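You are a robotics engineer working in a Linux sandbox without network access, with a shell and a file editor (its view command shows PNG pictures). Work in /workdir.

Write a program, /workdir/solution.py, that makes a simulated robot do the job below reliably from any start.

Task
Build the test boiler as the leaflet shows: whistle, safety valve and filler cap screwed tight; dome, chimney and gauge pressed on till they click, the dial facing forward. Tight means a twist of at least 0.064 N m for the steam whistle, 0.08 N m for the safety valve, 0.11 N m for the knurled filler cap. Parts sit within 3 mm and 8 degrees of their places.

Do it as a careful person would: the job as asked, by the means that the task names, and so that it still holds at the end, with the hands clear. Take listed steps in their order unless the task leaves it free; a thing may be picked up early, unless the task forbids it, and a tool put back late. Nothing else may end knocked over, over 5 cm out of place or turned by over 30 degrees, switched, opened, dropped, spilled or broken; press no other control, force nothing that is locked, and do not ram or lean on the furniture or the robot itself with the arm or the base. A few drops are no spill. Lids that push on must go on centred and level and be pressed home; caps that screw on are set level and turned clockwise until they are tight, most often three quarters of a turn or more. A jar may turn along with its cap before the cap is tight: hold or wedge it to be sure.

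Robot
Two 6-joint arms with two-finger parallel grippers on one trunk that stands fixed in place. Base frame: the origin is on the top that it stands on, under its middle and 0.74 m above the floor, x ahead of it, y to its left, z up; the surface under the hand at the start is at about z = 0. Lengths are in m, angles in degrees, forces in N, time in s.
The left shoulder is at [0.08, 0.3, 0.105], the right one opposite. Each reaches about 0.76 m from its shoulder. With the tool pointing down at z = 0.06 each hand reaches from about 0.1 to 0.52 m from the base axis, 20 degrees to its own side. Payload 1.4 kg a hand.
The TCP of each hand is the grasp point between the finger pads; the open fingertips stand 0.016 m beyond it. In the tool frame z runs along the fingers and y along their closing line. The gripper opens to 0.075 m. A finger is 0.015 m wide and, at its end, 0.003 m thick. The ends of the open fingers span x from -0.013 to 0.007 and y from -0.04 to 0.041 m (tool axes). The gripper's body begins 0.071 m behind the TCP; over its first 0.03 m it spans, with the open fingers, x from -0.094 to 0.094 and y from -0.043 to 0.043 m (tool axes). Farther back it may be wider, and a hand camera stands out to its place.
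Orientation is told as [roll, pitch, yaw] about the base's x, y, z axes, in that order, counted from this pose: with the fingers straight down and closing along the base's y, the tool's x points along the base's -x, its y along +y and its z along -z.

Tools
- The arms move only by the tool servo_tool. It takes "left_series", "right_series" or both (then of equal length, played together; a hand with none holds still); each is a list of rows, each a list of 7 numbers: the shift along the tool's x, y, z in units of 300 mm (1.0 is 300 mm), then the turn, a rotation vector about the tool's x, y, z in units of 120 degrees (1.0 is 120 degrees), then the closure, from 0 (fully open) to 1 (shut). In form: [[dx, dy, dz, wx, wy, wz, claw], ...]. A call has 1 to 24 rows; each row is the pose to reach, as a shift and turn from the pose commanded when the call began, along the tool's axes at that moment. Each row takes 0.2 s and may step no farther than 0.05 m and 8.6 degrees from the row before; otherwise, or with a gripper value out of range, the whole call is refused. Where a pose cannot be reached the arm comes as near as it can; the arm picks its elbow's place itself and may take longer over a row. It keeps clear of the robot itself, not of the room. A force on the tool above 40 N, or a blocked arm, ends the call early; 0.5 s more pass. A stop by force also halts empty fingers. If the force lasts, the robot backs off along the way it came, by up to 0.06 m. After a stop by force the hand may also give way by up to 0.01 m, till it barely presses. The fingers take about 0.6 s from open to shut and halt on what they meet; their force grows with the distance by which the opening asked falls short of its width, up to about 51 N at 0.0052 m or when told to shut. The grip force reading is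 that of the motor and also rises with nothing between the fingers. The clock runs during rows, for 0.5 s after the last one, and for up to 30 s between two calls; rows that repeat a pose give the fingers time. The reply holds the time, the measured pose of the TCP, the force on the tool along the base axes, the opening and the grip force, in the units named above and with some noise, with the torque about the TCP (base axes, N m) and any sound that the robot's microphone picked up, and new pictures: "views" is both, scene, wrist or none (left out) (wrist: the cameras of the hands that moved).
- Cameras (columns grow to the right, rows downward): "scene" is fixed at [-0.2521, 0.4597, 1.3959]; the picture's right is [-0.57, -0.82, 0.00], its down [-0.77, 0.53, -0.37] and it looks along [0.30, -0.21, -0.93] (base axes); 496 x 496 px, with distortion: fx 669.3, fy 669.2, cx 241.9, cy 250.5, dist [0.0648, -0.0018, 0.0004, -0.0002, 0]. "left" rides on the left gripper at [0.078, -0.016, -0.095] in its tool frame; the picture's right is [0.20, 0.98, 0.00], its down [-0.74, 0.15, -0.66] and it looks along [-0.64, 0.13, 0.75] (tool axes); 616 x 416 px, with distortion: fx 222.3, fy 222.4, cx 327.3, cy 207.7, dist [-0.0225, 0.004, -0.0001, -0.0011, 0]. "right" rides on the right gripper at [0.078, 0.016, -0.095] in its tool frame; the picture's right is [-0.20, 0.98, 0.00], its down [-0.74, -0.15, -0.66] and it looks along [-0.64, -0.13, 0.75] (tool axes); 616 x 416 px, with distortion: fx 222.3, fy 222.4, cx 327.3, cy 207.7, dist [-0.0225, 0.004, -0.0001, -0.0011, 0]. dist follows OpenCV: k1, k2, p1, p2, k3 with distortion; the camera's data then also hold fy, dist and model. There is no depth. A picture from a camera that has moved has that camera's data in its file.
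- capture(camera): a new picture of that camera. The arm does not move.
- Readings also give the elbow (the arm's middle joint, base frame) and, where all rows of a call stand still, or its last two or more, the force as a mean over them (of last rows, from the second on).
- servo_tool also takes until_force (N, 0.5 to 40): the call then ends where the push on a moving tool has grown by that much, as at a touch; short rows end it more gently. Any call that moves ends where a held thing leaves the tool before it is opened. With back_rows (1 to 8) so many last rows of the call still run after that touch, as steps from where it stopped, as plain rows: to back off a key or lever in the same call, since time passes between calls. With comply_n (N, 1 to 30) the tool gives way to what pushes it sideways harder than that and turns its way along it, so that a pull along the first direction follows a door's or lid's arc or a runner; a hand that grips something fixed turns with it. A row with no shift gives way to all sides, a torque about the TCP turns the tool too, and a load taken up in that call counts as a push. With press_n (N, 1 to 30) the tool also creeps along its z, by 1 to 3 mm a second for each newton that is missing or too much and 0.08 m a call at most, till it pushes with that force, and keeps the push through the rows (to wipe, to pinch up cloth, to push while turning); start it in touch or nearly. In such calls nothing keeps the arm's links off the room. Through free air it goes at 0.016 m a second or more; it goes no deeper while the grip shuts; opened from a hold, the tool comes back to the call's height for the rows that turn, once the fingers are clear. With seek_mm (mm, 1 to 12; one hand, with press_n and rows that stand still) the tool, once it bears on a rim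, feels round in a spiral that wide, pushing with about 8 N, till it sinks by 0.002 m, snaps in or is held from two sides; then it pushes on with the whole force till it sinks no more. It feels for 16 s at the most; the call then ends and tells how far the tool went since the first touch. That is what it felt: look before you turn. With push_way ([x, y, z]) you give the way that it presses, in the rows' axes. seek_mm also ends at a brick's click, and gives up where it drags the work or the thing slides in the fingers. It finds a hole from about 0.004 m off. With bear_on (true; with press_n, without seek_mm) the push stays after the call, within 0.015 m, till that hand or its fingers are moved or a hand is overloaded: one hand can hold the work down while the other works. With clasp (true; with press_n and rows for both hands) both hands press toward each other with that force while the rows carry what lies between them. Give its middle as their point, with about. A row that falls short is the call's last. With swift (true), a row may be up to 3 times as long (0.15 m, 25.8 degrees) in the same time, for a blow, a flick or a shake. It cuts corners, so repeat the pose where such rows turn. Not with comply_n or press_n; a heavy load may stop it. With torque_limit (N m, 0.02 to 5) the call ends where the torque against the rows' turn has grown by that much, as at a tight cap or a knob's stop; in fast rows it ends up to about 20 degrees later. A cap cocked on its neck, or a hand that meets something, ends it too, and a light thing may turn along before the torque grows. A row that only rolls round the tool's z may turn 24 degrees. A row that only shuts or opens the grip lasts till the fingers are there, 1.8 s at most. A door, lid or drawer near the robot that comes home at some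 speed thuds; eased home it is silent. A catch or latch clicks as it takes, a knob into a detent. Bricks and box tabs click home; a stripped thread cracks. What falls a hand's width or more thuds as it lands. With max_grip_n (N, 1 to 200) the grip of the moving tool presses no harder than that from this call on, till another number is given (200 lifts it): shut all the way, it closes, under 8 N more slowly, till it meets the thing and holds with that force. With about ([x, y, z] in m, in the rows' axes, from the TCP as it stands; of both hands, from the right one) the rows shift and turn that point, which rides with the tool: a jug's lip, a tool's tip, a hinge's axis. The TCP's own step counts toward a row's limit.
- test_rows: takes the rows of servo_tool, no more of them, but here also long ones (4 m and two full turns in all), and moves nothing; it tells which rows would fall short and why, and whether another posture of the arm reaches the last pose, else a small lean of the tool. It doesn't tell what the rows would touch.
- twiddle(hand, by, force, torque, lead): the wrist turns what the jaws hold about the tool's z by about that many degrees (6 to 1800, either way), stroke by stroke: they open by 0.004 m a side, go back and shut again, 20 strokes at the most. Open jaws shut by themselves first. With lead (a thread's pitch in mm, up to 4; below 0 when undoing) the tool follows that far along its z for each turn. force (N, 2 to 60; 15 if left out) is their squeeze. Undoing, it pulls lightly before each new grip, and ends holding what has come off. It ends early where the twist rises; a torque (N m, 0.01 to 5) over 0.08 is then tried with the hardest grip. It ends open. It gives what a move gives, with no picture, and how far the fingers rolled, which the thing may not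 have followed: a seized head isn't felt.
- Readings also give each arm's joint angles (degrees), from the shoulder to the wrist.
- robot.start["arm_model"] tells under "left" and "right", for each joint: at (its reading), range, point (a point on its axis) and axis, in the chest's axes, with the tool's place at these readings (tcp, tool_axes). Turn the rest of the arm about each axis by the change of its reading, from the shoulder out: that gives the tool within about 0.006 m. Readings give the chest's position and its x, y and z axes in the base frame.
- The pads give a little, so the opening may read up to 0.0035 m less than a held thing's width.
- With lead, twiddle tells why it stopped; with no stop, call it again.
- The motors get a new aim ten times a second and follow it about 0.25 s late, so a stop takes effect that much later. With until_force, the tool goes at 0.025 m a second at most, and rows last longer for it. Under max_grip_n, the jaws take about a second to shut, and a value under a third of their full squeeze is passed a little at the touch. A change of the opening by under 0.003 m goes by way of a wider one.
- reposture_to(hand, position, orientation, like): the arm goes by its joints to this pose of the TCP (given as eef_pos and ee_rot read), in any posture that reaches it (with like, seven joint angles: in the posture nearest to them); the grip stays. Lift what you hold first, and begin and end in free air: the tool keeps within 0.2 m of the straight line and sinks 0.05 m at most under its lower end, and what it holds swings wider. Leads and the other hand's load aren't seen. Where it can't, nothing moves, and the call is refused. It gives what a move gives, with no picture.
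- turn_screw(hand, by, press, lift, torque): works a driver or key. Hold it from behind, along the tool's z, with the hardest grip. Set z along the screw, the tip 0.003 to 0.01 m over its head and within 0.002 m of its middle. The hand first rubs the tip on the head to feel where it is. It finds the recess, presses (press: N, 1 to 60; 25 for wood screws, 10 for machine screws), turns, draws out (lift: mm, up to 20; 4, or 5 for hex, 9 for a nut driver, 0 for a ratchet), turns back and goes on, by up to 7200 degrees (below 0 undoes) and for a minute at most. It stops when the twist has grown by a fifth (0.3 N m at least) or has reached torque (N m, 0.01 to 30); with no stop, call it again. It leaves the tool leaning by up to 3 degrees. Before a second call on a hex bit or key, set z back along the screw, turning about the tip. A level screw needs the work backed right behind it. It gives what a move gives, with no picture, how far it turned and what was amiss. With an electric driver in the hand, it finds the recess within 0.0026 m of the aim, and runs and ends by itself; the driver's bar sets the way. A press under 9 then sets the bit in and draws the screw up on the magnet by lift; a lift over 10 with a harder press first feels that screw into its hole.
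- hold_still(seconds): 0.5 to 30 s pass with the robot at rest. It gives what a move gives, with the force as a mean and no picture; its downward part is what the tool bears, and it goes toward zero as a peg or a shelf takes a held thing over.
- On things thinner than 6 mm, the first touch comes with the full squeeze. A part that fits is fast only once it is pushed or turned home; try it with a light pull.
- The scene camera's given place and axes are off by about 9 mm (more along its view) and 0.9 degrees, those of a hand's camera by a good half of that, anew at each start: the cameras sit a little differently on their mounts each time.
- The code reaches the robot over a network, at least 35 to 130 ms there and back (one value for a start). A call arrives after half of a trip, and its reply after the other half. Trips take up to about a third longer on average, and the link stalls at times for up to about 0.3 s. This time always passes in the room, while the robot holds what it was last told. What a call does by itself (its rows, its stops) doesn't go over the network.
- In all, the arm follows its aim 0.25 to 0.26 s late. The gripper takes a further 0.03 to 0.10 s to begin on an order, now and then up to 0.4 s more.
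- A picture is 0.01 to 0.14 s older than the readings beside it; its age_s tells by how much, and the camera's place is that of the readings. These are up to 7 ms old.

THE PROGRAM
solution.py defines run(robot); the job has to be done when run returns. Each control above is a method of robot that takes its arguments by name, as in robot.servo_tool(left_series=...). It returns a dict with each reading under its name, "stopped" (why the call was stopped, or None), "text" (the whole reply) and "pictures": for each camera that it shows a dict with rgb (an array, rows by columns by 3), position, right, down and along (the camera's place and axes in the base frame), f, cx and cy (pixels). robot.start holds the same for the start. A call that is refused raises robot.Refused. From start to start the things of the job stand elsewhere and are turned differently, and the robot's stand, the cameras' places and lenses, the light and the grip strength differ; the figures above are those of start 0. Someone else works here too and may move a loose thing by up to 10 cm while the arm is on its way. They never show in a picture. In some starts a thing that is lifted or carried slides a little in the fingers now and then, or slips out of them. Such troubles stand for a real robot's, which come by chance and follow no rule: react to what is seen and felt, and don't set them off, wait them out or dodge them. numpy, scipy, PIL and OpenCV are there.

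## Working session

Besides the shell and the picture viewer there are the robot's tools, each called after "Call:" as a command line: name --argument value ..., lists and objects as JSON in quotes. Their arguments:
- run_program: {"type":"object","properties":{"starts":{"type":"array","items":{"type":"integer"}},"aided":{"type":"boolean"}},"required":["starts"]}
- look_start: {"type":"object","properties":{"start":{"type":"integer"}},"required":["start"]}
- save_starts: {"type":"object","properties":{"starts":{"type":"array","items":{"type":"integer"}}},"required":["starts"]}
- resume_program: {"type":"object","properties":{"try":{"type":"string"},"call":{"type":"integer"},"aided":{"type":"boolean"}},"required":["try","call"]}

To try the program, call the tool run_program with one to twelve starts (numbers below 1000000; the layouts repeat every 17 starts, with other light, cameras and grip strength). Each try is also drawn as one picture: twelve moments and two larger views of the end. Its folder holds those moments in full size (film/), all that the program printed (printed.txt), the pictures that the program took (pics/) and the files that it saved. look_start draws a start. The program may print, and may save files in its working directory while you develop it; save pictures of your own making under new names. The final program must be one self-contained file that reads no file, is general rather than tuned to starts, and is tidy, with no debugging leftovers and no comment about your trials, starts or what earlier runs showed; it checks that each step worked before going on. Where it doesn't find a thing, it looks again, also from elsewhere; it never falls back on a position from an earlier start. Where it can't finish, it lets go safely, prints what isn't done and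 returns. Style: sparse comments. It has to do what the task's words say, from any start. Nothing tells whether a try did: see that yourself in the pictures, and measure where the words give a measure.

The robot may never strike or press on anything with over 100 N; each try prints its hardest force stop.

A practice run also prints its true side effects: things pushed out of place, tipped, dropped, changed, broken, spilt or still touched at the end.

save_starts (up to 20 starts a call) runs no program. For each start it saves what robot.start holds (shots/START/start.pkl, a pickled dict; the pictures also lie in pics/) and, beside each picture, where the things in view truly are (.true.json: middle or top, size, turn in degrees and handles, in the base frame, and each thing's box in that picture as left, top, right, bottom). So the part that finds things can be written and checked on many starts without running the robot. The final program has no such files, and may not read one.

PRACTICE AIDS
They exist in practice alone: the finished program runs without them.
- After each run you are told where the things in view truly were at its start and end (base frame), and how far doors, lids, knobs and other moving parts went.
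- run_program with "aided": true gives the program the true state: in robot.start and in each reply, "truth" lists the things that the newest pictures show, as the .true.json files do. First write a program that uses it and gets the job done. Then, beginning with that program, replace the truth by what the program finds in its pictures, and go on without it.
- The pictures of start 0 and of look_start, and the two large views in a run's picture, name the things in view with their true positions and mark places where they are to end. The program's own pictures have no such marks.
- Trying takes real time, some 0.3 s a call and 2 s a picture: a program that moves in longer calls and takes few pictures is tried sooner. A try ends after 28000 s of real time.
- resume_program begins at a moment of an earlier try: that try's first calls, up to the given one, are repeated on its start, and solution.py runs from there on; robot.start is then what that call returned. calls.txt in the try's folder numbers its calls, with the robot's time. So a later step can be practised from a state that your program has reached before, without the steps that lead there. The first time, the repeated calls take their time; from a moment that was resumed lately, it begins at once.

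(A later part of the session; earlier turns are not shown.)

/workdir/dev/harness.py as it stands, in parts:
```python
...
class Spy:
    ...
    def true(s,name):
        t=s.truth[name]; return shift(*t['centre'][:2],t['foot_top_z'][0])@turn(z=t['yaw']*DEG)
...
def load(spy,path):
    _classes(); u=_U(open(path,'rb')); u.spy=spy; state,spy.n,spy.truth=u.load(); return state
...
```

```bash
cd /workdir; python3 -c "
import cv2,numpy as np
im=cv2.imread('runs/025_start0/chimney_in.png')[150:600,520:760]
a=cv2.resize((255*(im/255.)**.7).astype(np.uint8),None,fx=2,fy=2,interpolation=cv2.INTER_CUBIC)
cv2.imwrite('v/a.png',a)"; grep -A16 "PLAN chimney" runs/025_start0/dbg.txt | cut -c1-190; grep -n chimney shots/0/pics/000_scene.true.json | head -2; python3 -c "
import json
for t in json.load(open('/workdir/shots/0/pics/000_scene.true.json'))['things']: print({k:v for k,v in t.items() if k!='box'})"
```

```text
n105 t216 l g39.8 F[-2  1 -2] PLAN chimney [   0.      0.     31.     46.59 -173.87   -0.  ] 75.0 real 266
n109 t225 l g39.8 F[-1  5 -1] travelled [ 4.01 -0.14  0.37  0.16  0.8   0.25]
n110 t225 l g39.8 F[-1  5 -1] approach [0.65 n408 s1.8] [11.36  4.17 80.51 -3.11  6.43  0.45]
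n112 t230 l g39.8 F[ 2 -2  1] approach [0.60 n501 s1.7] [-3.14  0.87 23.59 -0.56 -0.18 -0.04]
n114 t231 l g39.8 F[ 1 -2  2] approach [0.60 n537 s1.6] [-0.94 -0.28 13.11 -0.21  0.22  0.14]
n118 t243 l g39.8 F[ 1 -1  1] at [0.57 n557 s1.1] [ 0.01 -0.42 -0.06  0.06 -0.13 -0.  ]
n120 t245 l g21.1 F[ 1 -2  3] held [0.55 n503 s0.5] [ 0.09 -0.03 -0.17  0.05 -0.14 -0.06]
 TRUE chimney [0.212, -0.093, 0.059] yaw -95.0 tilt 0 z [0.023, 0.095] |
n125 t253 l g21.1 F[ 1 -1  2] travelled [-0.96  0.76  0.26  0.58  0.47 -0.2 ]
n126 t253 l g21.1 F[ 1 -1  2] look [0.20 n996 s1.9 g0.03 BAD] [0.51 n502 s0.2 g-0.00] off [ 8.52  0.2  30.11  1.14 -6.82 -0.31] hand [ 0.09 -0.03 -0.17  0.05 -0.14 -0.06]
n128 t258 l g21.1 F[ 1 -1  1] look [0.36 n1009 s1.5 g-0.08] [0.39 n503 s0.5 g-0.00] off [-0.42  1.32 13.4   0.21  0.01  1.03] hand [ 0.09 -0.03 -0.17  0.05 -0.13 -0.15]
checkpoint chimney_hover call 128
n129 t261 l g21.1 F[-1  1  1] hover [ 0.52 -0.83 11.15  0.11  0.06  0.17]
n130 t263 l g21.1 F[ 0 -1  2] felt [ 0.67  0.57  2.87  0.25 -0.04 -0.44] ['the left tool went since the first touch: [0.0002, 0.0, -0.0065]', 'heard: snap', 'stopped in row 2 (left hand): it
n131 t263 l g21.1 F[ 0 -1  2] look [0.26 n1006 s1.7 g0.03] [0.40 n502 s1.0 g-0.01] off [ 0.09  0.62  3.34  0.25  0.07 -0.31] hand [ 0.11 -0.03 -0.2   0.05 -0.13 -0.19]
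 TRUE chimney [0.185, 0.291, 0.139] yaw -14.0 tilt 0 z [0.103, 0.175] |
 TRUE chimney [0.185, 0.291, 0.139] yaw -14.0 tilt 0 z [0.103, 0.175] | barrel [0.185, 0.205, 0.074] yaw -90.0 tilt 0 z [0.036, 0.112] |
1:{"time_s": 0.0, "things": [{"name": "ceramic burner", "centre": [0.133, 0.445, 0.012], "size": [0.054, 0.03, 0.016], "yaw": -90.0, "tilt": 0, "foot_top_z": [0.004, 0.02], "box": [125, 329, 154, 355]}, {"name": "copper boiler barrel", "centre": [0.207, 0.495, 0.042], "size": [0.21, 0.057, 0.076], "yaw": -90.0, "tilt": 0, "foot_top_z": [0.004, 0.08], "box": [47, 286, 148, 363]}, {"name": "steam whistle", "centre": [0.141, -0.021, 0.024], "size": [0.014, 0.016, 0.039], "yaw": -95.0, "tilt": 0, "foot_top_z": [0.004, 0.043], "box": [309, 216, 316, 229]}, {"name": "safety valve", "centre": [0.136, -0.087, 0.02], "size": [0.016, 0.018, 0.032], "yaw": -95.0, "tilt": 0, "foot_top_z": [0.004, 0.036], "box": [332, 203, 340, 216]}, {"name": "knurled filler cap", "centre": [0.131, -0.153, 0.014], "size": [0.022, 0.022, 0.019], "yaw": -95.0, "tilt": 0, "foot_top_z": [0.004, 0.023], "box": [355, 191, 366, 203]}, {"name": "brass steam dome", "centre": [0.217, -0.027, 0.018], "size": [0.03, 0.03, 0.028], "yaw": -95.0, "tilt": 0, "foot_top_z": [0.004, 0.032], "box": [287, 190, 301, 205]}, {"name": "black chimney", "centre": [0.211, -0.093, 0.04], "size": [0.028, 0.028, 0.072], "yaw": -95.0, "tilt": 0, "foot_top_z": [0.004, 0.076], "box": [312, 167, 327, 192]}, {"name": "pressure gauge", "centre": [0.206, -0.159, 0.027], "size": [0.032, 0.018, 0.045], "yaw": -95.0, "tilt": 0, "foot_top_z": [0.004, 0.049], "box": [336, 162, 350, 177]}, {"name": "boiler leaflet", "centre": [0.427, 0.205, 0.133], "size": [0.42, 0.193, 0.265], "yaw": -90.0, "tilt": 0, "foot_top_z": [0.0, 0.265], "box":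 [37, 53, 258, 263]}, {"name": "boiler firebox", "centre": [0.185, 0.195, 0.03], "size": [0.27, 0.104, 0.06], "yaw": -90.0, "tilt": 0, "foot_top_z": [0.0, 0.06], "box": [160, 211, 285, 312]}, {"name": "shallow cream tray", "centre": [0.175, 0.495, 0.007], "size": [0.27, 0.17, 0.013], "yaw": -90.0, "tilt": 0, "foot_top_z": [0.0, 0.013], "box": [33, 274, 184, 410]}, {"name": "shallow white tray", "centre": [0.174, -0.09, 0.007], "size": [0.22, 0.17, 0.013], "yaw": -95.0, "tilt": 0, "foot_top_z": [0.0, 0.013], "box": [267, 149, 387, 251]}, {"name": "yellow duster", "centre": [0.562, 0.524, 0.019], "corners": [[0.485, 0.549, 0.007], [0.496, 0.428, 0.013], [0.647, 0.46, 0.019], [0.603, 0.625, 0.015]], "top_z": 0.056, "own_corners": [[0.654, 0.587, 0.015], [0.647, 0.48, 0.003], [0.454, 0.465, 0.005], [0.603, 0.625, 0.015]], "lies_open": 0.3, "box": [-14, 166, 62, 243]}, {"name": "blue sock", "centre": [0.4, 0.669, 0.003], "corners": [[0.223, 0.717, 0.006], [0.233, 0.66, 0.005], [0.594, 0.684, 0.003], [0.557, 0.75, 0.006]], "top_z": 0.01, "own_corners": [[0.219, 0.713, 0.006], [0.394, 0.585, 0.002], [0.594, 0.684, 0.003], [0.557, 0.75, 0.006]], "lies_open": 1.0, "neck": [0.372, 0.681, 0.002], "box": [-15, 258, 28, 383]}]}
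{'name': 'ceramic burner', 'centre': [0.133, 0.445, 0.012], 'size': [0.054, 0.03, 0.016], 'yaw': -90.0, 'tilt': 0, 'foot_top_z': [0.004, 0.02]}
{'name': 'copper boiler barrel', 'centre': [0.207, 0.495, 0.042], 'size': [0.21, 0.057, 0.076], 'yaw': -90.0, 'tilt': 0, 'foot_top_z': [0.004, 0.08]}
{'name': 'steam whistle', 'centre': [0.141, -0.021, 0.024], 'size': [0.014, 0.016, 0.039], 'yaw': -95.0, 'tilt': 0, 'foot_top_z': [0.004, 0.043]}
{'name': 'safety valve', 'centre': [0.136, -0.087, 0.02], 'size': [0.016, 0.018, 0.032], 'yaw': -95.0, 'tilt': 0, 'foot_top_z': [0.004, 0.036]}
{'name': 'knurled filler cap', 'centre': [0.131, -0.153, 0.014], 'size': [0.022, 0.022, 0.019], 'yaw': -95.0, 'tilt': 0, 'foot_top_z': [0.004, 0.023]}
{'name': 'brass steam dome', 'centre': [0.217, -0.027, 0.018], 'size': [0.03, 0.03, 0.028], 'yaw': -95.0, 'tilt': 0, 'foot_top_z': [0.004, 0.032]}
{'name': 'black chimney', 'centre': [0.211, -0.093, 0.04], 'size': [0.028, 0.028, 0.072], 'yaw': -95.0, 'tilt': 0, 'foot_top_z': [0.004, 0.076]}
{'name': 'pressure gauge', 'centre': [0.206, -0.159, 0.027], 'size': [0.032, 0.018, 0.045], 'yaw': -95.0, 'tilt': 0, 'foot_top_z': [0.004, 0.049]}
{'name': 'boiler leaflet', 'centre': [0.427, 0.205, 0.133], 'size': [0.42, 0.193, 0.265], 'yaw': -90.0, 'tilt': 0, 'foot_top_z': [0.0, 0.265]}
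{'name': 'boiler firebox', 'centre': [0.185, 0.195, 0.03], 'size': [0.27, 0.104, 0.06], 'yaw': -90.0, 'tilt': 0, 'foot_top_z': [0.0, 0.06]}
{'name': 'shallow cream tray', 'centre': [0.175, 0.495, 0.007], 'size': [0.27, 0.17, 0.013], 'yaw': -90.0, 'tilt': 0, 'foot_top_z': [0.0, 0.013]}
{'name': 'shallow white tray', 'centre': [0.174, -0.09, 0.007], 'size': [0.22, 0.17, 0.013], 'yaw': -95.0, 'tilt': 0, 'foot_top_z': [0.0, 0.013]}
{'name': 'yellow duster', 'centre': [0.562, 0.524, 0.019], 'corners': [[0.485, 0.549, 0.007], [0.496, 0.428, 0.013], [0.647, 0.46, 0.019], [0.603, 0.625, 0.015]], 'top_z': 0.056, 'own_corners': [[0.654, 0.587, 0.015], [0.647, 0.48, 0.003], [0.454, 0.465, 0.005], [0.603, 0.625, 0.015]], 'lies_open': 0.3}
{'name': 'blue sock', 'centre': [0.4, 0.669, 0.003], 'corners': [[0.223, 0.717, 0.006], [0.233, 0.66, 0.005], [0.594, 0.684, 0.003], [0.557, 0.75, 0.006]], 'top_z': 0.01, 'own_corners': [[0.219, 0.713, 0.006], [0.394, 0.585, 0.002], [0.594, 0.684, 0.003], [0.557, 0.75, 0.006]], 'lies_open': 1.0, 'neck': [0.372, 0.681, 0.002]}
```

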